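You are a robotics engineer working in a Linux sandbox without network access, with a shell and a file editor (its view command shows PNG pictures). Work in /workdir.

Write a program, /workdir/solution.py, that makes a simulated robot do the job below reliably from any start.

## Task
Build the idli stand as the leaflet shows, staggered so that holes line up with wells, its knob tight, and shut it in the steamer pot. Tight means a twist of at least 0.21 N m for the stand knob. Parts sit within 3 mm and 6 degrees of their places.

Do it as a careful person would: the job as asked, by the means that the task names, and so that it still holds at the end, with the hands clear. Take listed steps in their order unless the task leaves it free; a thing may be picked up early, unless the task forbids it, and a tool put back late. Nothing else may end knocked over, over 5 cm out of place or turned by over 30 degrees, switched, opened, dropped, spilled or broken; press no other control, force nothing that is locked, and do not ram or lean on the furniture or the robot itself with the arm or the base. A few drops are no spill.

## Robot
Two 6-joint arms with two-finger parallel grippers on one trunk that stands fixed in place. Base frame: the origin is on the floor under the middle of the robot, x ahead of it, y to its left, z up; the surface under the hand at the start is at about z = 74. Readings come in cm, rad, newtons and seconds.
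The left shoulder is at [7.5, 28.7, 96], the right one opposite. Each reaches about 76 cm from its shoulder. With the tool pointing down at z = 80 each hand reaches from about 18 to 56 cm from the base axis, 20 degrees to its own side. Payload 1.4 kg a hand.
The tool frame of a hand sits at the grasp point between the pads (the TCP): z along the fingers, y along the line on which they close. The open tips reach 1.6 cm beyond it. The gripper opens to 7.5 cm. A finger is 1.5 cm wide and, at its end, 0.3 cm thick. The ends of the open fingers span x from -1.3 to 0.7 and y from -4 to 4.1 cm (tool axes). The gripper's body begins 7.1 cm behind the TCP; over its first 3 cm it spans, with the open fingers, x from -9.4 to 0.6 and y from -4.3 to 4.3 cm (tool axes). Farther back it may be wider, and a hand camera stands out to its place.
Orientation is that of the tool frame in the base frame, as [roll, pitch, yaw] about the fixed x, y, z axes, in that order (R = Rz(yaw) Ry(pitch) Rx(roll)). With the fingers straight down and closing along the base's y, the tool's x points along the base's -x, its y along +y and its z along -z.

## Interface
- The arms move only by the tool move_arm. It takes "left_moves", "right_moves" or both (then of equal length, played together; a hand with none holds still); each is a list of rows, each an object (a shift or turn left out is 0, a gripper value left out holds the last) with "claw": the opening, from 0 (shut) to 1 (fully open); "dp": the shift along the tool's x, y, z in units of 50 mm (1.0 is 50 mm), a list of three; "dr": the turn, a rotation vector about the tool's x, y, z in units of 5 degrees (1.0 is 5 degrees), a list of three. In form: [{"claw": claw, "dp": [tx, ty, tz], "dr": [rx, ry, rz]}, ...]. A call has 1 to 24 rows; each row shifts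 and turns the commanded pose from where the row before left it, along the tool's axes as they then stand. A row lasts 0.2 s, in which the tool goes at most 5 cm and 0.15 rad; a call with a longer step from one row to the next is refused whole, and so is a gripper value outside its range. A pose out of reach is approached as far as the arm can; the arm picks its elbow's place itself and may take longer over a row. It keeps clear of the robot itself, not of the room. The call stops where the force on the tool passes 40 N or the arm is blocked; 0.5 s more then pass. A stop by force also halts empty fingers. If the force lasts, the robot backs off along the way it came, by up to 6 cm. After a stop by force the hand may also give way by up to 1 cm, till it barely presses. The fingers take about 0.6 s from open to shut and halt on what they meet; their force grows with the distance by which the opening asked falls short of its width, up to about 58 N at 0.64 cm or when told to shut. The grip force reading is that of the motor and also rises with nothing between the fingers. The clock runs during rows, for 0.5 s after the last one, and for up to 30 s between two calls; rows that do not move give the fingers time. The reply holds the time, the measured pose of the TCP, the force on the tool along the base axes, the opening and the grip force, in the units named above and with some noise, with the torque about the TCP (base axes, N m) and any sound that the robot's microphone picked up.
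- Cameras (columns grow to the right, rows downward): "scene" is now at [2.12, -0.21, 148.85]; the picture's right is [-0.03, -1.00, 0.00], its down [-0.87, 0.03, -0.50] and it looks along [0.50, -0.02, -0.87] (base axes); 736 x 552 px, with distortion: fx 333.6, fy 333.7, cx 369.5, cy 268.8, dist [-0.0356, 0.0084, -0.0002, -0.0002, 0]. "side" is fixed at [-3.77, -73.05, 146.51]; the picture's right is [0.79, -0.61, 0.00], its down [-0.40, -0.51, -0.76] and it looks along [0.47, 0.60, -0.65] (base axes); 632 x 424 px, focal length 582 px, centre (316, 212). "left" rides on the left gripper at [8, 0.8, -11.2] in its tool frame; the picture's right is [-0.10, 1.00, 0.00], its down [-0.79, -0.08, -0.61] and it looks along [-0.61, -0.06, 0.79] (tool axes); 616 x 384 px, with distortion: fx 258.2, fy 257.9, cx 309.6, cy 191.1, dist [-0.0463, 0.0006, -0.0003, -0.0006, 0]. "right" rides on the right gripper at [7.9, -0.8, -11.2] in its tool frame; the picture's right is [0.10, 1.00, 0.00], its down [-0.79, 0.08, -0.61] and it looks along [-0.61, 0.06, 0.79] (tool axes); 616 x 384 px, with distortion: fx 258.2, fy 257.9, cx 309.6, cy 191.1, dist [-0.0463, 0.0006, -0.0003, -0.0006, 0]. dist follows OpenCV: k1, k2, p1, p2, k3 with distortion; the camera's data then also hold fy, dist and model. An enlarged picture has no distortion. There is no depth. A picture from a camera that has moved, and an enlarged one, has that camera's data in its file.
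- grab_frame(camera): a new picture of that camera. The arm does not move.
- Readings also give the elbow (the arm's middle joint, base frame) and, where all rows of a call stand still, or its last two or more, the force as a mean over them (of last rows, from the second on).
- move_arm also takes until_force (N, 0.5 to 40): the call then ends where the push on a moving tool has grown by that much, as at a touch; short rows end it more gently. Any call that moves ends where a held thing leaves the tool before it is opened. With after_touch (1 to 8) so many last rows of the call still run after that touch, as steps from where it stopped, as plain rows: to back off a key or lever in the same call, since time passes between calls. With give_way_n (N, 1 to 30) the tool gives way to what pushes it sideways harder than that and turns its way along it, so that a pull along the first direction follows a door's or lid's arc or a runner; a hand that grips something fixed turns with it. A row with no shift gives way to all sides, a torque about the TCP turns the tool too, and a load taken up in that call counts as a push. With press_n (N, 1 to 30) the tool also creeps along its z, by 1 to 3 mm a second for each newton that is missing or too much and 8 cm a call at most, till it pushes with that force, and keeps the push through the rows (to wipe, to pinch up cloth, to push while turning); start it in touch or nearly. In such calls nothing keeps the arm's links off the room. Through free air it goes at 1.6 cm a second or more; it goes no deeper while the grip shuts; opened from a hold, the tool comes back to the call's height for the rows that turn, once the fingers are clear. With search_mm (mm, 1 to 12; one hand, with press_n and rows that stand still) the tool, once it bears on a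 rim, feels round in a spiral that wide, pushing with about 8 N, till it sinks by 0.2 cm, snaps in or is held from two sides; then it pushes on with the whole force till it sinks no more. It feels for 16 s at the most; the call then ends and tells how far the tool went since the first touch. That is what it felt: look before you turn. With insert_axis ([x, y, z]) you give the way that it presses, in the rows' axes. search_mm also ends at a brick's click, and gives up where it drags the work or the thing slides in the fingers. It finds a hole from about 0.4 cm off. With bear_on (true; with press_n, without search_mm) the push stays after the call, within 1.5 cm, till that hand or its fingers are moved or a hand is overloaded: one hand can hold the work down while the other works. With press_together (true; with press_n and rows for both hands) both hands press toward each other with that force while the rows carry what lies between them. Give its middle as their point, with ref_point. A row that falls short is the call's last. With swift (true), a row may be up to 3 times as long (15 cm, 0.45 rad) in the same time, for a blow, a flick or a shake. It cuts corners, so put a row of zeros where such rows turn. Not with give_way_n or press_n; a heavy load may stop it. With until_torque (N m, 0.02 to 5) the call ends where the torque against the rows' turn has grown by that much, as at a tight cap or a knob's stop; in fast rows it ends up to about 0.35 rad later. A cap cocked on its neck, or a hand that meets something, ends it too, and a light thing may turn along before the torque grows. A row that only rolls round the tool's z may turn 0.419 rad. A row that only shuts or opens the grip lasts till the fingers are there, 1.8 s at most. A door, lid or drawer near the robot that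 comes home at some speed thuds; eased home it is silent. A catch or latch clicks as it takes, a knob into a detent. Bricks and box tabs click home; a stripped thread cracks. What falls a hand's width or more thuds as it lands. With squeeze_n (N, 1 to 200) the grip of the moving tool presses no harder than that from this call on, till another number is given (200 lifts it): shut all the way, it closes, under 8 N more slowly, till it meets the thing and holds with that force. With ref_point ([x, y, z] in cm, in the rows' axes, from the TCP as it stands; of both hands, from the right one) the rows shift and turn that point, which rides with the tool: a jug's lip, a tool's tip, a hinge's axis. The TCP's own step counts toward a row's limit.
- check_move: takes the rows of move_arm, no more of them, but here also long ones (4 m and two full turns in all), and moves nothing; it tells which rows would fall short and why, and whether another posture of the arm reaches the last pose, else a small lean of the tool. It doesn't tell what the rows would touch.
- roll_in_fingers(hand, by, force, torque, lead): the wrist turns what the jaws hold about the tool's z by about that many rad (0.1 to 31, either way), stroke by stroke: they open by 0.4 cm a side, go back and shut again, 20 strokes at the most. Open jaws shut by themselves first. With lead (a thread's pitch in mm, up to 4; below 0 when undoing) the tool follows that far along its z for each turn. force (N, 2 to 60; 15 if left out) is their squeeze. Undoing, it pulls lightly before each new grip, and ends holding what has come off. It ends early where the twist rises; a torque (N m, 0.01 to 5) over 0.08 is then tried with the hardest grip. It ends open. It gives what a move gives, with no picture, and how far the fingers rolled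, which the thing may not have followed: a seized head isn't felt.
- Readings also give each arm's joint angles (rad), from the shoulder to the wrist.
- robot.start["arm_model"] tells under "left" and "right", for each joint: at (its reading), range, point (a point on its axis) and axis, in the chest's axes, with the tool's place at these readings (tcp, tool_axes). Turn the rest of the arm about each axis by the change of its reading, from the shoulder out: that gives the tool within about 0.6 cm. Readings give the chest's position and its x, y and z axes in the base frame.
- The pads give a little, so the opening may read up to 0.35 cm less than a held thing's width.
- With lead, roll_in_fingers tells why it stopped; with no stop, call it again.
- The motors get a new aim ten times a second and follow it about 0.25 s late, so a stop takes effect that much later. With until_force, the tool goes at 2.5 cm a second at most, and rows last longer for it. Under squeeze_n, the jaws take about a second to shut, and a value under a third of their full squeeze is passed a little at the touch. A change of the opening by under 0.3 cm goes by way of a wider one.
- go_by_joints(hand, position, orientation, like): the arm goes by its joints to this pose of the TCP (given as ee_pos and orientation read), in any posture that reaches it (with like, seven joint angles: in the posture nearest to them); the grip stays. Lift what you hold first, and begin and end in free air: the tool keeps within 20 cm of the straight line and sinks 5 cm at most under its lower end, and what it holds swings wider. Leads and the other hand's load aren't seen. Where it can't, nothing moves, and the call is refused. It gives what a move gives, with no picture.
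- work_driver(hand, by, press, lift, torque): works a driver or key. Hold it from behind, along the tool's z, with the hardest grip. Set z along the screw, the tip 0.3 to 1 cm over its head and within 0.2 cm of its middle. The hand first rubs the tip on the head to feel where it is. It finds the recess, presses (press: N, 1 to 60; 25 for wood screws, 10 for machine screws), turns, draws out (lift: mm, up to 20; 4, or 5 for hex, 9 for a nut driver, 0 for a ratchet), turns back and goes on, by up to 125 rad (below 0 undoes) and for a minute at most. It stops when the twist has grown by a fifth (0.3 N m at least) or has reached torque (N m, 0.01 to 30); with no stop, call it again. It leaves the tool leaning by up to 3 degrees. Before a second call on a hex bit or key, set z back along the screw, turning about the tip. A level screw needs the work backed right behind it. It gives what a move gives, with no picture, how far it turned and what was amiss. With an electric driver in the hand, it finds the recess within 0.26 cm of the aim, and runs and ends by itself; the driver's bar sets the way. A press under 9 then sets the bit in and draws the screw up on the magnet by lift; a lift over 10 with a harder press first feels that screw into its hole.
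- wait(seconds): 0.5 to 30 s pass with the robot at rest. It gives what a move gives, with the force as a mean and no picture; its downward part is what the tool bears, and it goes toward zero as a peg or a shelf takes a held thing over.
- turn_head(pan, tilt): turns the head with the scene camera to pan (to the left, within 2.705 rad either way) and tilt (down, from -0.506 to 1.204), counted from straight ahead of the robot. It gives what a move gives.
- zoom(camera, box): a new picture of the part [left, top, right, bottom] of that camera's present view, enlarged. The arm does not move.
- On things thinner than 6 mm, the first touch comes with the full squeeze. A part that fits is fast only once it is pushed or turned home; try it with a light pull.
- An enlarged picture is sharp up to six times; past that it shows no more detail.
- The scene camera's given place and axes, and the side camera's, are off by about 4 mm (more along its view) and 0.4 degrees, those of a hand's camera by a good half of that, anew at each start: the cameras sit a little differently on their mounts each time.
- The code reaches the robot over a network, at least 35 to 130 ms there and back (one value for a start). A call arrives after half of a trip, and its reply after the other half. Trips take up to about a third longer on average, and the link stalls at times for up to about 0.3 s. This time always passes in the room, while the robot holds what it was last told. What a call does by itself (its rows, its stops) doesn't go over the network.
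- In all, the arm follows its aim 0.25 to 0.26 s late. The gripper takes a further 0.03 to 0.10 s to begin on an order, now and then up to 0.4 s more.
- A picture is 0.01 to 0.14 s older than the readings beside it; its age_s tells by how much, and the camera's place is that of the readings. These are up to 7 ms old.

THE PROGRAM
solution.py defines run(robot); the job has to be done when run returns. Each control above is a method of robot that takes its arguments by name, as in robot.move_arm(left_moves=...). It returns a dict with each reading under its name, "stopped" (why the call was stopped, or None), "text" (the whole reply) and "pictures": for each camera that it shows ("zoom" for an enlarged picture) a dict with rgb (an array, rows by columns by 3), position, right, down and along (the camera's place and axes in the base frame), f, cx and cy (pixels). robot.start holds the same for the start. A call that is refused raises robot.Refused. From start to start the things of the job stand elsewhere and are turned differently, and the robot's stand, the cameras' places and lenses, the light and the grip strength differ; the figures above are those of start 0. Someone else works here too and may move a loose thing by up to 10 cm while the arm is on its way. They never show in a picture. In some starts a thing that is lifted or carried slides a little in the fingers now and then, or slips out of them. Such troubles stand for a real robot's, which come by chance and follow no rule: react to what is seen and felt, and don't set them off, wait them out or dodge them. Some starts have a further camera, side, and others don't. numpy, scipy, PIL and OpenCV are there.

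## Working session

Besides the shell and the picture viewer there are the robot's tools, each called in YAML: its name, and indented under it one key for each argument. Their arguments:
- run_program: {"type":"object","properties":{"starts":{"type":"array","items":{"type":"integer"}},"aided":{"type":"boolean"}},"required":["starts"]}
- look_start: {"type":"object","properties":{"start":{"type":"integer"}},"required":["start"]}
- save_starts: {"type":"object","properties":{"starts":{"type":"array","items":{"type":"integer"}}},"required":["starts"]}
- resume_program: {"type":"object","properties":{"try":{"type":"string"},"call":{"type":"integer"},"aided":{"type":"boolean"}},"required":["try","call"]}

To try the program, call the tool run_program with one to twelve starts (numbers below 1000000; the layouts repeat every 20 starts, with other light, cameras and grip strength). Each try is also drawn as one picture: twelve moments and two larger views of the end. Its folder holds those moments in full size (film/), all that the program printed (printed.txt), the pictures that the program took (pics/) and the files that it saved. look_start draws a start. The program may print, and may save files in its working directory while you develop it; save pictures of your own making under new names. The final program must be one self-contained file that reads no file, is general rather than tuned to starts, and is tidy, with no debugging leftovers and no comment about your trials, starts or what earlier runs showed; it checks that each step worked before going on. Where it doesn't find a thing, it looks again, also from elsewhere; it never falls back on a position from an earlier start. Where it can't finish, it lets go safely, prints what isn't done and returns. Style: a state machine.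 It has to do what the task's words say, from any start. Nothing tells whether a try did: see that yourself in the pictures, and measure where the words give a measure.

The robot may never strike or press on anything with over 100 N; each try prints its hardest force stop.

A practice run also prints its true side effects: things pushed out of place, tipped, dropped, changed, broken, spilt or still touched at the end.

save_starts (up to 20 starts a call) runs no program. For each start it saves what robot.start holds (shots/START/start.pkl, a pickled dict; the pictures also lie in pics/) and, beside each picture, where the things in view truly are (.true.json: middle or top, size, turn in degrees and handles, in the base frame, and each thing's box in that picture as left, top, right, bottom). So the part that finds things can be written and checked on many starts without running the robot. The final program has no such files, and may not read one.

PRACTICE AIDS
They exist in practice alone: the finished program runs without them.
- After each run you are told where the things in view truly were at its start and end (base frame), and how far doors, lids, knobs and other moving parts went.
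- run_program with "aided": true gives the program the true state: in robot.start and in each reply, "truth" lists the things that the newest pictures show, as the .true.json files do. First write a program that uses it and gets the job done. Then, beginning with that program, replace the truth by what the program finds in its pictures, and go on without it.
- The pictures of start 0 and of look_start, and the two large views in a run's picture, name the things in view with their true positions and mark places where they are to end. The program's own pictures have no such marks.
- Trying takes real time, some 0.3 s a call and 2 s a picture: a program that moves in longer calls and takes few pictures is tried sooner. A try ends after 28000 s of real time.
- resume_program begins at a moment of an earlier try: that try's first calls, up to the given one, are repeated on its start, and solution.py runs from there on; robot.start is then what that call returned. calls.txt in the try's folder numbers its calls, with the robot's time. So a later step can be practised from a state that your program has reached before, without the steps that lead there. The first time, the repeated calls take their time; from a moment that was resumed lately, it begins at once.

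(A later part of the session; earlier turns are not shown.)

```bash
cd /workdir; cat src/e_plan.py
```

```text
# ---------------------------------------------------------------- planning

PLATFORM_FRONT, PLATFORM_TOP = 17.1, 90.4  # with the margin that the robot keeps from its own body
TILTS = np.array([-14, -4, 6, 16, 25, 33, 40, 47, 55, 63, 71]) * DEG
HEAVY_TILTS = np.array([6, 16, 25, 33, 40, 46, 49, 52, 53.5, 55, 58]) * DEG
CRAMPED_TILTS = np.array([-32, -24, 51]) * DEG
LYING_TILTS = np.array([-42, -32, -24, -14, 6, 20, 33, 40, 47, 55, 63]) * DEG
SWINGS = np.arange(-120, 121, 15) * DEG
HOVER, CRUISE = 3.0, 93.0
LYING_COST = 20.0


def hand_balls(opening):
    """The hand as balls (x, y, z, radius) in the frame of the fingers' tip."""
    balls = []
    for depth in (0.2, 1.0, 2.0, 3.3, 5.0, 6.8, 8.7):
        radius = 0.15 + 0.11 * depth
        for x in np.linspace(-radius, radius - 1.0 - depth, 2 + int(depth / 2)):
            balls += [(x, side * (opening / 2 + radius), -depth, radius) for side in (-1, 1)]
    balls += [(x, y, -10.2, 1.7) for x in (-1.4, -3.8, -6.2, -8.6) for y in (-2.9, 0, 2.9)]
    balls += [(x, 0, -13.6, 1.3) for x in (-0.5, 1.5, 3.5, 5.5)]
    return np.array(balls + [(7.9, 0, -13.6, 2.2), (-5.1, 0, -14.5, 3.6), (-5.1, 0, -18.2, 4.5)])


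def arm_balls(arm, pose, balls):
    """Middles and radii of the balls of a hand at a pose, with those of its wrist and forearm."""
    _, elbow, pitch, _, _ = arm_frames(arm.base + arm.error[6:9], arm_joints(arm.base, pose @ Pose(-TIP)))
    middles = np.vstack([pose.apply(balls[:, :3]), np.linspace(pitch.p, elbow.p, 5)[:3]])
    return middles, np.r_[balls[:, 3], 5.5, 4.5, 4.5]


def share_in_sight(arm, pose, balls, marks, eye):
    """What share of some points an eye sees past the arm at a pose."""
    middles, radii = arm_balls(arm, pose, balls)
    rays = (eye - marks) / np.linalg.norm(eye - marks, axis=1, keepdims=True)
    misses = np.linalg.norm(np.cross(middles - marks[:, None], rays[:, None]), axis=2)
    return (misses > radii).all(1).mean()


def grasp_pose(point, azimuth, tilt):
    """The tip's pose that brings the pads round an upright axis, reaching down to a point on it."""
    back = 0.55 * (np.cos(tilt) - np.sin(tilt))
    return Pose(point - back * heading(azimuth) + max(-np.sin(tilt) - 0.1, 0) * UP, hand_axes(azimuth, tilt))


def rod_room(tilt):
    """How far an upright rod may stand up between the fingers before it meets the gripper's body."""
    return 7.8 / max(np.cos(tilt), 0.3) - 0.5


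def stance(arm, pose):
    """A pose as reach, bearing and height from the arm's base, swing against that bearing and tilt."""
    offset = pose.p - arm.base
    azimuth = bearing(pose.R[:, 1]) - np.pi / 2
    return np.array([flat(offset), bearing(offset), pose.p[2], wrap(azimuth - bearing(offset)),
                     np.arctan2(pose.R[:, 2] @ heading(azimuth), -pose.R[2, 2])])


def pose_at(arm, reach, direction, height, swing, tilt):
    return Pose(np.r_[(arm.base + reach * heading(direction))[:2], height], hand_axes(direction + swing, tilt))


def span(first, last):
    """How far apart two stances are, in cm at the hand."""
    return np.linalg.norm((last - first) * [1, 40, 1, 15, 25])


def steps_between(first, last, length):
    return list(np.linspace(first, last, int(span(first, last) / length) + 2)[1:])


def arches(first, last, level):
    """The corners of ways between two stances that go up, across and down; a level load keeps its tilt."""
    usual = max(first[2], last[2], CRUISE)
    heights = [usual] + sorted((94, 98, 103, 108, 112), key=lambda z: abs(z - usual - 2))
    for easing, height in sorted(itertools.product((0, 1, 2, 4, 6), heights),
                                 key=lambda pair: (pair[0] > 2, heights.index(pair[1]))):
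        corners = [first, first.copy(), last.copy(), last]
        for corner in corners[1:3]:
            corner[2] = height
            if not level:
                corner[4] += np.clip(40 * DEG - corner[4], -12 * DEG * easing, 12 * DEG * easing)
            corner[0] += np.clip(32 + 14 * corner[4] - corner[0], -4 * min(easing, 2), 4 * min(easing, 2))
        yield corners


def detour(first, last, level, clear):
    """The corners of a clear way, found by growing branches at random from both ends till they meet; or None."""
    def grow(tree, target):
        branch = min(tree, key=lambda branch: span(branch[-1], target))
        for corner in steps_between(branch[-1], target, 3.0):
            if not clear([branch[-1], corner]):
                return None
            branch = branch + [corner]
            tree.append(branch)
        return branch

    dice, trees = np.random.default_rng(0), ([[first]], [[last]])
    spread = np.array([14, 0.4, 0, 0.8, 0 if level else 0.5])
    for _ in range(400):
        target = dice.uniform(np.minimum(first, last) - spread, np.maximum(first, last) + spread)
        target[2] = dice.uniform(CRUISE, 114)
        there, back = (grow(tree, target) for tree in trees)
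        if there and back:
            corners, ahead = [first], there[1:] + back[-2::-1]
            while ahead:
                skipped = next((k for k in range(len(ahead) - 1, 0, -1) if clear([corners[-1], ahead[k]])), 0)
                corners, ahead = corners + [ahead[skipped]], ahead[skipped + 1:]
            return corners
    return None


class Room:
    """What stands in the way: upright cylinders (x, y, radius, top) and, behind them, a leaning wall."""

    def __init__(self, things, back):
        shoulders = [(6, y, 8.0, 101) for y in (-30, 30)]
        self.cylinders = np.array([part for thing in things for part in thing.cylinders()] + shoulders, float)
        self.back = back

    def gap(self, points, radii=0.0):
        """The least distance from the balls to anything."""
        out = flat(points[:, None, :2] - self.cylinders[:, :2]) - self.cylinders[:, 2]
        over = points[:, None, 2] - self.cylinders[:, 3]
        platform = np.column_stack([points[:, 0] - PLATFORM_FRONT, points[:, 2] - PLATFORM_TOP])
        out, over = np.c_[out, platform[:, 0]], np.c_[over, platform[:, 1]]
        gaps = np.where((out > 0) & (over > 0), np.hypot(out, over), np.maximum(out, over)).min(1)
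        wall = self.back + 0.3 * (points[:, 2] - TABLE) - points[:, 0]
        return (np.minimum(gaps, wall) - radii).min()

    def hides(self, point, eye):
        """Whether something broad stands between a point and an eye."""
        sight = np.linspace(point, point + (eye - point) * min(20 / (eye[2] - point[2]), 1), 50)[:, None]
        broad = self.cylinders[self.cylinders[:, 2] > 1.2]
        return ((flat(sight[..., :2] - broad[:, :2]) < broad[:, 2]) & (sight[..., 2] < broad[:, 3])).any()

    def clearance(self, arm, pose, balls, load=None):
        """The least gap of the arm at a pose and of its load, points in the tip's frame."""
        points, radii = arm_balls(arm, pose, balls)
        bulky = radii > 1.2
        floor = (points[bulky, 2] - radii[bulky]).min() - TABLE - 1.0
        gap = min(floor, self.gap(points, radii))
        return gap if load is None else min(gap, self.gap(pose.apply(load)))

    def cost(self, arm, poses, balls):
        """How awkward the worst of the poses is; infinite where one can't be taken."""
        margin = min(arm.margin(pose) for pose in poses)
        if margin < 0.06 or any(pose.R[2, 0] > np.sin(37 * DEG) for pose in poses):  # the gripper's body hangs too low
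            return np.inf
        gap = min(self.clearance(arm, pose, balls) for pose in poses)
        if gap < 0.15:
            return np.inf
        reach, _, _, swing, _ = stance(arm, poses[0])
        return (6 * max(0.35 - margin, 0) + 1.5 * max(1.6 - gap, 0) ** 2 + 0.25 * swing ** 2
                + 0.1 * max(reach - 54, 0))

    def route(self, arm, start, end, balls, load=None, speed=20.0, winding=False):
        """Poses, one to a row, that lead clear of everything from one pose to another, or None.

        Near its ends the way may be as low and as tight as they are.
        """
        first, last = stance(arm, start), stance(arm, end)
        ends = [(pose.p, min(self.clearance(arm, pose, balls, load) - 0.1, 2.0)) for pose in (start, end)]
        level = load is not None and np.ptp(load, axis=0).max() > 4
        margin = min(arm.margin(start) - 0.005, 0.02)

        def path(corners):
            return (pose_at(arm, *step) for a, b in zip(corners, corners[1:]) for step in steps_between(a, b, 1.5))

        def free(pose):
            lowest = min(CRUISE, *(point[2] + flat(pose.p - point) for point, _ in ends)) - 0.1
            least = min(2.0, *(gap + 0.15 * flat(pose.p - point) for point, gap in ends))
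            return ((pose.p[2] > lowest or not winding) and arm.margin(pose) > margin
                    and self.clearance(arm, pose, balls, load) > least)

        def clear(corners):
            return all(free(pose) or np.allclose(pose.p, end.p) for pose in path(corners))

        ways = [detour(first, last, level, clear)] if winding else filter(clear, arches(first, last, level))
        corners = next(iter(ways), None)
        return corners and paced(list(path(corners))[:-1] + [end], start, speed / (1 + winding))


def paced(path, start, speed):
    """Thins a path of small steps out to rows, starting and ending gently."""
    path = [start] + path
    steps = np.array([b.twist_from(a) for a, b in zip(path, path[1:])])
    lengths = np.maximum(np.linalg.norm(steps[:, :3], axis=1), 25 * np.linalg.norm(steps[:, 3:], axis=1))
    marks = np.r_[0, np.cumsum(lengths + 1e-6)]
    rows, done = [], 0.0
    while done < marks[-1]:
        done = min(done + min(0.2 * speed, 0.8 + 0.7 * done, 0.8 + 0.4 * (marks[-1] - done)), marks[-1])
        k = min(np.searchsorted(marks, done) - 1, len(steps) - 1)
        rows.append(path[k].nudged(steps[k] * (done - marks[k]) / (marks[k + 1] - marks[k])))
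    return rows


class Goal:
    """Where a carried thing may end: at the first of the points that the arm can serve.

    It comes straight down by rise, turned to one of the yaws. On a rod it is let go where the rod
    nears the gripper's body; then it may have to be given a twist. The head should see the marks.
    """

    def __init__(self, room, points, rise, yaws=None, rod_top=0.0, twist=0.0, marks=None, eye=None):
        self.room, self.points, self.rise, self.rod_top, self.twist = room, points, rise, rod_top, twist
        self.yaws, self.marks, self.eye = yaws, marks, eye

    @staticmethod
    def postures(kind, outward):
        """How a thing may be put down, each with its awkwardness.

        A lying part is stood on an end if it can be, or else laid with its foot pointing outward.
        """
        yield (LYING_COST + 6 * (1 - np.cos(outward)) * (len(kind.feet) == 1) if kind.feet else 0.0), Pose(np.zeros(3))
        for foot, lean in itertools.product(kind.feet, np.array([5, 12, 20]) * DEG):
            height = abs(foot) * np.cos(lean) + 0.8 * np.sin(lean) + kind.hull[:, 2].min()
            yield 3 * lean * foot ** 2, Pose(height * UP, rot_y(np.copysign(np.pi / 2 - lean, foot)))

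    def ways(self, arm, load, point):
        """How awkward each way to a point is, and the poses in which the thing comes over it and is let go."""
        tip, balls, outward = load.pose.inverse(), hand_balls(load.kind.opening), bearing(point - arm.base)
        drop = max(self.rod_top - rod_room(np.arccos(-tip.R[2, 2])) - point[2] - tip.p[2], 0)
        for yaw in outward + np.pi / 2 - bearing(tip.R[:, 1]) + SWINGS if self.yaws is None else self.yaws:
            for cost, posture in self.postures(load.kind, outward - yaw):
                over, end = (Pose(point + height * UP, rot_z(yaw)) @ posture for height in (self.rise, drop))
                poses = [end, over] + [Pose(point, rot_z(yaw + self.twist))] * bool(self.twist)
                cost += self.room.cost(arm, [pose @ tip for pose in poses], balls)
                if cost < np.inf and self.marks is not None:
                    cost += 8 * (1 - share_in_sight(arm, over @ tip, balls, self.marks, self.eye)) ** 2
                yield cost + 0.4 * drop + 2 * max(drop - 3, 0), over, end

    def best(self, arm, load):
        best = np.inf, None, None
        for point in self.points:
            best = min([best, *self.ways(arm, load, point)], key=lambda way: way[0])
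            if best[0] < (LYING_COST if load.kind.feet else np.inf):
                break
        return best


def hovering(thing, grasp):
    """The pose from which the fingers come down on a thing."""
    return grasp.shifted(HOVER * thing.pose.R[:, 2])


def grasps(thing, arms, room, rod_top=0.0):
    """All ways to take a thing, as awkwardness, arm and pose; a rod through it may stand up to a height."""
    kind, balls = thing.kind, hand_balls(thing.kind.opening)
    upright = thing.pose @ Pose(np.zeros(3), rot_z(-thing.pose.yaw))
    tilts, swings = HEAVY_TILTS if kind is BUILT_STAND else LYING_TILTS if kind.feet else TILTS, SWINGS
    if kind.small and thing.p[0] < PLATFORM_FRONT + 7:
        tilts, swings = np.union1d(tilts, CRAMPED_TILTS), np.r_[SWINGS, SWINGS[1:] - 7.5 * DEG]
    for arm, tilt in itertools.product(arms, tilts):
        if flat(thing.p - arm.base) > 75 or thing.p[2] + kind.grip + rod_room(tilt) < rod_top:
            continue
        strain = 15 * max(kind.weight * np.sin(tilt) - 4.8, 0)  # more bends the wrist as far as if it were blocked
        lengthwise = thing.pose.yaw + np.array([0, np.pi])
        for azimuth in lengthwise if kind.feet else bearing(thing.p - arm.base) + swings:
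            grasp = upright @ grasp_pose(kind.grip * UP, azimuth, tilt)
            cost = room.cost(arm, [grasp, hovering(thing, grasp)], balls)
            if cost < np.inf:
                yield cost + strain, arm, grasp


class Stroke:
    """A clockwise turn of the knob: the hand grips at the azimuth first and swings by angle.

    The stand creeps as its knob is turned: plate is where it began and axis where it was last seen.
    """

    OPENING = KNOB.width + 2.2

    def __init__(self, arm, plate, tilt, first, angle):
        self.arm, self.plate, self.tilt, self.first, self.angle = arm, plate, tilt, first, angle
        self.axis = plate.p

    def grasp(self, share=0.0):
        """The tip's pose when a share of the stroke is done."""
        point = self.axis + (HUB_HEIGHT + THREAD_LENGTH / 2 + KNOB.grip) * UP
        return grasp_pose(point, self.first - share * self.angle, self.tilt)

    @classmethod
    def best(cls, arms, scene):
        """The longest stroke that shows in the plate's wells when the stand turns along, or None."""
        plate, room, balls = scene.top_plate, scene.room(scene.stack), hand_balls(cls.OPENING)
        for angle, tilt, arm in itertools.product(np.array([180, 160, 150, 90, 75, 60, 45]) * DEG, TILTS[2:7],
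                                                  sorted(arms, key=lambda arm: flat(plate.p - arm.base))):
            stroke = cls(arm, plate, tilt, bearing(plate.p - arm.base) + angle / 2, angle)
            poses = [stroke.grasp(share) for share in np.linspace(0, 1, 13)] + [stroke.grasp(0.5).shifted(HOVER * UP)]
            if all(arm.margin(pose) > 0.14 and room.clearance(arm, pose, balls) > 1 for pose in poses):
                return stroke
        return None


def calibration_views(arm, scene):
    """Seven postures, as unlike as can be, from which a hand's camera sees the plates; with the point to look at."""
    middles, room, balls = np.array([plate.p for plate in scene.plates]), scene.room(), hand_balls(FULL_OPENING)
    views, postures = [], []
    for x, y, swing, tilt in itertools.product(range(24, 57, 8), range(-12, 45, 8), (-30, 0, 30), (0, 20, 40)):
        point = np.array([x, y, 95.0])
        pose = Pose(point, hand_axes(bearing(middles.mean(0) - point) + swing * DEG, tilt * DEG))
        local = (pose @ arm.eye).local(middles)
        across, down = local[:, :2].T / np.maximum(local[:, 2], 0.1)
        in_view = (np.abs(across) < 1) & (down > -0.65) & (down < -0.2)
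        if (in_view.sum() >= 2 and flat(point - arm.base) > 26 and abs(stance(arm, pose)[3]) < 1.6
                and arm.margin(pose) > 0.3 and room.clearance(arm, pose, balls) > 4):
            views.append((pose, middles[in_view].mean(0)))
            postures.append(arm.joints_for(pose) * [2, 2, 1, 1, 2, 1])
    if len(views) < 7:
        raise Trouble(f"the {arm.side} hand's camera can't be brought to see the plates")
    postures = np.array(postures)
    chosen = [np.argmin(np.linalg.norm(postures - postures.mean(0), axis=1))]
    while len(chosen) < 7:
        chosen.append(np.argmax(np.linalg.norm(postures[:, None] - postures[chosen], axis=2).min(1)))
    return [views[k] for k in sorted(chosen, key=lambda k: postures[k, 5])]


def lookouts(arm, room):
    """Poses from which a hand's camera looks down on its half of the table, as steeply as the arm can."""
    inward, balls = -np.sign(arm.base[1]), hand_balls(FULL_OPENING)
    for reach, direction in [(50, 45), (48, 20), (46, -25), (30, -20), (30, 10), (34, 45)]:
        poses = (pose_at(arm, reach, inward * direction * DEG, 98, 0, tilt) for tilt in TILTS)
        yield from itertools.islice((pose for pose in poses if room.cost(arm, [pose], balls) < 1), 1)
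```

```bash
cd /workdir; cat src/f_scene.py
```

```text
# ---------------------------------------------------------------- the scene

def spacer_at(view, guess, sigma):
    """A spacer near a guess, known by a ring that is brighter than its bore and than the ground, or None."""
    pose, share = SPACER.outline.fit(view, guess, sigma, 0.5)
    contrast = sum(view.darkness(pose.p + 1.97 * UP, radius, 0.58) for radius in (0.2, 1.1))
    return Thing(SPACER, pose) if share > 0.48 and share + contrast > 1.12 else None


def lying_spacer_at(view, guess, sigma):
    """A spacer on its side near a guess, known by its outline and the bright stripe along it, or None.

    The outline may catch on the shadow, so the stripe tells where its axis lies.
    """
    pose, share = LYING_SPACER.outline.fit(view, guess, sigma, 1.6)
    eye = pose.local(view.pose.p)
    slant, offsets = np.arctan2(eye[1], eye[2]), np.linspace(-1.1, 1.1, 23)

    def across(places):
        return np.mean([view.grey(pose.apply([x, 0, 0] + np.outer(offsets, rot_x(-slant)[:, 1]))) for x in places], 0)

    greys, beyond = across(np.linspace(-0.7, 0.7, 7)), across([-1.4, 1.4])
    peak = 4 + np.argmax(greys[4:-4])
    ground = max(greys[max(peak - 7, 0):peak].min(), greys[peak:peak + 8].min(), beyond[peak])
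    shift = offsets[peak] + 0.78 * np.sin(slant / 2)
    found = share > 0.38 and greys[peak] > max(160, 1.45 * ground)
    return Thing(LYING_SPACER, pose.shifted(shift * pose.R[:, 1])) if found else None


def lying_knob_at(view, guess):
    """The knob on its side near a guess, known by its outline and by being dark all along, or None."""
    pose, share = LYING_KNOB.outline.fit(view, guess, deviations(0.5, 0.05, 0.03, 0.1), 1.6)
    head, stem = (np.median(view.grey(pose.apply([[x, y, 0] for y in np.linspace(-width, width, 9)])))
                  for x, width in ((0, 1.2), (1.7, 0.65)))
    ground = np.median(view.grey(pose.apply(ring(3.2, -1.4, 24) + [0.8, 0, 0])))
    return Thing(LYING_KNOB, pose) if share > 0.5 and max(head, stem) < min(90, 0.7 * ground) else None


def knob_likeness(view, guess, sigma):
    """How much a thing near a guess has the knob's outline, dark rim and colourless gloss; and its pose."""
    pose, share = KNOB.outline.fit(view, guess, sigma, 0.5)
    _, pixels, normals = KNOB.outline.in_picture(view, pose)
    outward = normals * np.sign(((pixels - pixels.mean(0)) * normals).sum(1))[:, None] * view.scale(pose.p)
    rim, ground = (view.sample((pixels + step * outward)[None])[0].mean(1) + 1 for step in (-0.25, 0.3))
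    top = view.sample(view.project(np.vstack([pose.p + ring(r, 3.1) for r in (0.3, 0.6, 0.9)]))[None])[0] + 1
    rim, gloss = np.median(rim), np.percentile(top.mean(1), 90)
    dark, glossy = 1 - rim / max(gloss, np.percentile(ground, 80)), 1 - rim / gloss
    return share + dark + glossy / 2 - np.ptp(top.mean(0)) / top.mean() - max(rim - 75, 0) / 100, pose


def in_line(point, others, eye):
    """Whether a point lies on an eye's line of sight to any of some others."""
    sight = (point - eye) / np.linalg.norm(point - eye)
    return any(np.linalg.norm(np.cross(sight, point - other)) < 1.0 for other in others)


class Scene:
    """What the head's camera finds on the table while the arms are out of its way.

    Before the camera has been levelled, heights are left loose.
    """

    def __init__(self, head, back=None):
        self.back, self.eye = back or 75.0, head.lens.pose.p
        self.sigma = deviations(0.4, 0.015, 0.002) if back else deviations(1.0, 1.0, 0.02)
        self.pot = self.lid = self.stand = self.top_plate = self.top_knob = self.knob = None
        self.plates, self.spacers, self.handles = [], [], []
        self.tiers, self.top_spacer = 0, False
        self.gather(head, [(np.array([41, y, TABLE + 1]), radius)
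                           for y, radius in [(0, 100), (-38, 25), (-4, 25), (30, 25)]])
        self.overviews = self.chart.views[:1]

    def gather(self, camera, balls):
        """Adds what is still missing from a camera's pictures of some balls, each a middle and a radius."""
        self.camera, self.views = camera, []
        self.chart = Chart([camera.look(*ball) for ball in balls])
        if not self.pot:
            self.find_pot()
        self.find_plates()
        if not self.stand:
            self.find_stand()
        if not self.lid:
            self.find_lid()
        self.find_spacers(spacer_at, self.small_leads([0.77, 0.39], 1.9, 0, 0.5, 8))
        if not (self.knob or self.top_knob):
            self.find_knob()
        self.find_spacers(lying_spacer_at, self.small_leads([0.8, 0.95, 1.1], 0.9, 0.76, 0.28, 16))

    def close(self, point, radius):
        """An enlarged picture of a ball about a point; one that is at hand will do."""
        for view in self.views:
            if view.border(view.project(point)) > radius * view.scale(point):
                return view
        self.views.append(self.camera.look(point, radius))
        return self.views[-1]

    def candidates(self, radii, heights, least, most):
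        """The middles of level rings that show at any of the heights, the clearest first."""
        shrink, apart = (1, 2) if min(radii) < 1 else (2, 2 + max(radii) / 3)
        return self.in_the_open([(score, foot + height * UP) for height in heights for score, foot in
                                 self.chart.peaks(self.chart.rings(radii, height, shrink), height, least, apart)], most)

    def in_the_open(self, peaks, most):
        """The best of some scored points on the work surface.

        Those that are hidden by a thing that has been found, or stand where it does, are passed
        over; only a plate may be in the pot.
        """
        def unclaimed(middle):
            others = [thing for thing in self.things if middle[2] < TABLE + 12 or thing.kind not in (POT, POT_HANDLE)]
            return not Room(others, self.back).hides(middle + 0.1 * UP, self.chart.eye) and all(
                flat(middle - thing.p) > (1.8 if thing.kind is STAND else max(thing.kind.radius - 2, 1.5))
                for thing in others)

        middles = [middle for _, middle in sorted(peaks, key=lambda peak: -peak[0])
                   if PLATFORM_FRONT < middle[0] < self.back and abs(middle[1]) < 70]
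        return itertools.islice(filter(unclaimed, middles[:80]), most)

    def find_pot(self):
        for middle in self.candidates([8.72, 9.07], [15.44], 0.3, 3):
            view = self.close(middle, 12.5)
            pose, share = POT.outline.fit(view, Pose(middle - 15.44 * UP), self.sigma, 0.6)
            cover = self.lid_at(Pose(middle + (LID_SEAT - 15.44) * UP))
            if cover or share > 0.45:
                self.pot, self.lid = Thing(POT, pose), cover or self.lid
                self.find_handles()
                return

    def find_handles(self):
        """Looks for the dark bar of the nearer handle; where none shows, one is assumed all round."""
        view = self.close(self.pot.p + POT_RIM * UP, 11.5)
        angles = bearing(view.pose.p - self.pot.p) + np.arange(-90, 90, 3) * DEG
        bar = np.array([[0, y, 0] for y in np.linspace(-1.5, 1.5, 7)])

        def contrast(angle):
            on, inside, outside = (view.grey(Pose(self.pot.p + 12.9 * UP, rot_z(angle)).apply(bar + [radius, 0, 0]))
                                   for radius in (11.5, 10.3, 12.7))
            return np.mean(1 - (on + 5) / (np.minimum(inside, outside) + 5))

        best = max(angles, key=contrast)
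        turns = [0, np.pi] if contrast(best) > 0.25 else np.arange(12) * np.pi / 6
        self.handles = [Thing(POT_HANDLE, Pose(self.pot.p + 9.8 * heading(best + turn + side)))
                        for turn in turns for side in (-0.2, 0.2)]

    def lid_at(self, guess, sigma=deviations(0.4, 0.3, 0.04)):
        """The lid near a guess, or None. Its rim is like the pot's, so its dark knob has to show as well."""
        view = self.close(guess.apply(3 * UP), 11)
        pose, share = LID.outline.fit(view, guess, np.maximum(self.sigma, sigma), 0.8)
        found = (share > 0.5 and view.darkness(pose.apply(7.0 * UP), 1.0, 3.0) > 0.33
                 and LID.handle.fit(view, pose, deviations(0.2, 0.1, 0.002), 0.4)[1] > 0.45)
        return Thing(LID, pose) if found else None

    def find_lid(self):
        for middle in self.candidates([9.05], [0.9], 0.35, 4):
            self.lid = self.lid_at(Pose(middle - 0.9 * UP))
            if self.lid:
                return

    def plate_at(self, guess, least=0.55):
        pose, share = PLATE.outline.fit(self.close(guess.p, 8.5), guess, deviations(1, 1, 0.03, 0.1), 0.6)
        return Thing(PLATE, pose) if share > least else None

    def find_plates(self):
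        """A plate also fits, though less well, nearer along its line of sight; so only one counts on each line."""
        heights = np.r_[TRAY_FLOOR + WELL_DEPTH, plate_height(np.arange(TIERS) + 1)] + 0.1
        for middle in self.candidates([7.55], heights, 0.5, 8):
            known = [thing.p for thing in self.things if thing.kind is PLATE]
            plate = not in_line(middle, known, self.chart.eye) and self.plate_at(Pose(middle - 0.1 * UP), 0.45)
            if plate and not in_line(plate.p, known, self.chart.eye):
                self.plates.append(plate)

    def leaning_rims(self, rim, places, most):
        """The likeliest poses of an arc that leans, by an angle at most, on something near any of the places."""
        leads, known = [], [thing.p for thing in self.plates + self.stack]
        for place in places:
            view = max(self.chart.views[1:], key=lambda view: view.border(view.project(place)))
            outline = Outline(0.25, [rim], turns=leaning(rim[0], most, self.eye - place))
            leads.append(outline.fit(view, Pose(place), deviations(5, 0.8, 0.15), 4.8))
        for pose, _ in sorted(leads, key=lambda lead: -lead[1])[:20]:
            if pose.lean < most and not in_line(pose.p, known, self.eye):
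                known.append(pose.p)
                yield pose

    def find_fallen(self):
        """Looks for the lid askew on the pot, and for a missing lid or plate that leans on something."""
        table = [np.array([x, y, TABLE]) for x in np.arange(23, self.back - 3, 8) for y in range(-60, 45, 8)]
        aloft = [place + (POT_RIM - 2.5) * UP for place in table if not self.pot or flat(place - self.pot.p) < 10]
        for places, most in ((aloft, 25 * DEG), (table, 70 * DEG)):
            if not self.lid:
                leads = self.leaning_rims((9.05, 0.8, 0, 0, 130), places, most)
                self.lid = next(filter(None, (self.lid_at(lead, deviations(1, 1, 0.1)) for lead in leads)), None)
        if self.covered and not self.pot:
            self.pot = Thing(POT, Pose(np.r_[self.lid.p[:2], TABLE]))
            self.find_handles()
        if not self.covered and len(self.plates) + self.tiers < TIERS:
            leads = self.leaning_rims((7.6, 0.1, 0, 0, 180), table, 70 * DEG)
            self.plates += itertools.islice(filter(None, map(self.plate_at, leads)), 1)

    def find_stand(self):
        """Finds the stand by its foot or by its top plate, and what else is on its rod."""
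        for middle in self.candidates([5.41], [0.33], 0.6, 2):
            pose, share = STAND.outline.fit(self.close(middle + 7 * UP, 10), Pose(middle - 0.33 * UP), self.sigma, 0.6)
            if share > 0.6:
                self.stand = Thing(STAND, pose)
                break
        level = [plate for plate in self.plates if plate.pose.lean < 12 * DEG]
        highest = max(level, key=lambda plate: plate.p[2], default=None)
        if not self.stand and highest and highest.p[2] > TABLE + plate_height(1) - 1:
            self.plates.remove(highest)
            floor = TABLE + POT_FLOOR * bool(self.pot and flat(highest.p - self.pot.p) < 3)
            self.tiers = int(np.clip(round((highest.p[2] - floor - plate_height(0)) / TIER), 1, TIERS))
            sight = highest.p - self.chart.eye
            middle = highest.p + sight * (floor + plate_height(self.tiers) - highest.p[2]) / sight[2]
            self.top_plate, self.stand = highest, Thing(STAND, Pose([middle[0], middle[1], floor]))
        if not self.stand:
            return
        seat = self.stand.p + (COLLAR_TOP + self.tiers * TIER) * UP
        view = self.close(seat + 2 * UP, 4)
        if self.tiers < TIERS:
            sleeve, bare = (outline.fit(view, Pose(seat), deviations(0.05, 0.03, 0.002), 0.1)[1]
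                            for outline in (THREADED_SPACER, BARE_SEAT))
            self.top_spacer = sleeve > bare
        else:
            likeness, pose = knob_likeness(view, Pose(seat + THREAD_LENGTH / 2 * UP), deviations(0.05, 0.4, 0.002))
            self.top_knob = Thing(KNOB, pose) if likeness > 1.15 else None

    def small_leads(self, radii, height, origin, least, most):
        """For each place where a small part may be, a close view, a guess of its pose and the guess's deviations."""
        for middle in self.candidates(radii, [height], least, most):
            guess = Pose(np.r_[middle[:2], TABLE + TRAY_FLOOR / 2 + origin])
            yield self.close(middle, 3.5), guess, deviations(0.5, 0.02, 0.002, 0.1)

    def vacant(self, pose):
        return all(flat(pose.p - thing.p) > (2.4 if thing.kind is STAND else 1.3) for thing in self.things)

    def find_spacers(self, test, leads):
        found = (spacer for spacer in itertools.starmap(test, leads) if spacer and self.vacant(spacer.pose))
        for spacer in itertools.islice(found, max(TIERS - self.tiers - self.top_spacer - len(self.spacers), 0)):
            self.spacers.append(spacer)

    def find_knob(self):
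        best = 1.38
        for likeness, pose in itertools.starmap(knob_likeness, self.small_leads([1.45], 2.9, 0, 0.33, 10)):
            if likeness > best and self.vacant(pose):
                best, self.knob = likeness, Thing(KNOB, pose)
            if best > 1.65:
                return
        if not self.knob:
            blots = [(score, foot + 1.7 * UP) for score, foot in self.chart.peaks(self.chart.blots(), 1.7, 0.25, 3)]
            lying = (lying_knob_at(self.close(middle, 4.5), Pose(middle)) for middle in self.in_the_open(blots, 4))
            self.knob = next((knob for knob in lying if knob and self.vacant(knob.pose)), None)

    @property
    def things(self):
        single = [self.pot, self.lid, self.stand, self.top_plate, self.top_knob, self.knob]
        return [thing for thing in single if thing] + self.plates + self.spacers + self.handles

    @property
    def covered(self):
        return bool(self.lid and self.lid.p[2] > TABLE + POT_RIM - 3.5)

    @property
    def potted(self):
        return bool(self.stand and self.pot and flat(self.stand.p - self.pot.p) < 3)

    @property
    def small_parts(self):
        return self.spacers + ([self.knob] if self.knob else [])

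    @property
    def lacks_small_parts(self):
        return len(self.spacers) + self.tiers + self.top_spacer < TIERS or not (self.knob or self.top_knob)

    @property
    def free_plates(self):
        """The loose plates that lie under no other."""
        def under(plate, other):
            between = (plate.p + other.p) / 2
            return flat(plate.p - other.p) < 2 * PLATE_RADIUS and other.pose.local(between)[2] < plate.pose.local(between)[2]

        others = [thing for thing in self.things if thing.kind is PLATE]
        return [plate for plate in self.plates if not any(under(plate, other) for other in others)]

    @property
    def stack(self):
        """The stand and what is on it."""
        return [thing for thing in (self.stand, self.top_plate, self.top_knob) if thing]

    @property
    def built_stand(self):
        return Thing(BUILT_STAND, Pose(self.stand.p + KNOB_SEAT * UP, rot_z(self.top_plate.pose.yaw)))

    def room(self, without=(), added=()):
        return Room([thing for thing in self.things if thing not in without] + list(added), self.back)

    def levelling(self):
        """The correction of the head's pose that lays the plates, the stand and the pot level at their heights."""
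        marks = [(plate, TABLE + TRAY_FLOOR + WELL_DEPTH, 0.06, 0.3 * DEG) for plate in self.plates]
        marks += [(self.stand, TABLE, 0.12, 1.0), (self.pot, TABLE, 0.08, 1.0)]

        def correction(x):
            return Pose(self.eye + x[2] * UP, from_rotvec([x[0], x[1], 0])) @ Pose(-self.eye)

        def misfit(x):
            poses = [correction(x) @ thing.pose for thing, _, _, _ in marks]
            return np.concatenate([x[:2] / (0.5 * DEG)] + [
                np.r_[(pose.p[2] - height) / noise, pose.R[:2, 2] / wobble]
                for pose, (_, height, noise, wobble) in zip(poses, marks)])

        return correction(least_squares(misfit, np.zeros(3), loss="soft_l1").x)

    def handy_spots(self, thing, others, arms, sliding=False):
        """Where on the bare table a thing would be out of the way, in sight and in reach, the best first.

        For sliding, the straight way there has to be bare as well.
        """
        kind, small = thing.kind, thing.kind.small
        footprint = kind.hull[kind.hull[:, 2].argmin()]
        seeds = [one.p + ring(one.kind.radius + 2.5, 0, 36) for one in (self.stand, self.lid, thing) if one]
        bare = np.any([Chart([view]).bare_table(seeds) for view in self.overviews], axis=0)
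        places = Chart.CORNER + (2 * np.moveaxis(np.indices(bare.shape), 0, -1) + 0.5) * Chart.CELL
        if not small:
            bare |= flat(places - thing.p[:2]) < kind.radius + 2
        _, flaws, stats, _ = cv2.connectedComponentsWithStats((~bare).astype(np.uint8))
        bare |= stats[flaws, cv2.CC_STAT_AREA] * (2 * Chart.CELL) ** 2 < (2 if small else 10)
        bare &= (places[..., 0] < self.back) & (places[..., 0] > PLATFORM_FRONT)
        space = cv2.distanceTransform(bare.astype(np.uint8), cv2.DIST_L2, 5)[::5, ::5] * 2 * Chart.CELL
        roomy = space > flat(footprint) + (1.5 if small else 0.2)
        spots, space = np.c_[places[::5, ::5][roomy], np.full(roomy.sum(), TABLE - footprint[2])], space[roomy]

        def spread(kind):
            return PLATE_RADIUS if kind is STAND else kind.radius

        moved = flat(spots - thing.p)
        reaches = np.array([flat(spots - arm.base) for arm in arms])
        beyond = (reaches.max(0) if kind is STAND else reaches.min(0)) - (43 if kind is BUILT_STAND else 48 if small else 52)
        cost = (0.1 * moved + np.maximum(28 - spots[:, 0], 0) + 0.5 * np.maximum(beyond, 0)
                + np.maximum(flat(footprint) + 2.5 - space, 0))
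        for other in others:
            gap = flat(spots - other.p) - spread(kind) - spread(other.kind)
            wish = 5.0 if small or other.kind.small else 2.5
            cost += np.where(gap < 1.0, np.inf, 2 * np.maximum(wish - gap, 0))
        if small and self.stand:
            tower = Room([Thing(PLATE, Pose(self.stand.p + ROD_TOP * UP))], self.back)
            cost += [10 * tower.hides(spot, self.eye) for spot in spots]
        if sliding and np.isfinite(cost).any():
            free = cKDTree(spots[np.isfinite(cost)])
            for share in (0.25, 0.5, 0.75):
                cost[free.query(thing.p + share * (spots - thing.p))[0] > 0.9] = np.inf
        cost[moved < (10 if kind is LID and self.lacks_small_parts else 3)] = np.inf
        return [spots[k] for k in np.argsort(cost)[:30:4] if cost[k] < np.inf]
```

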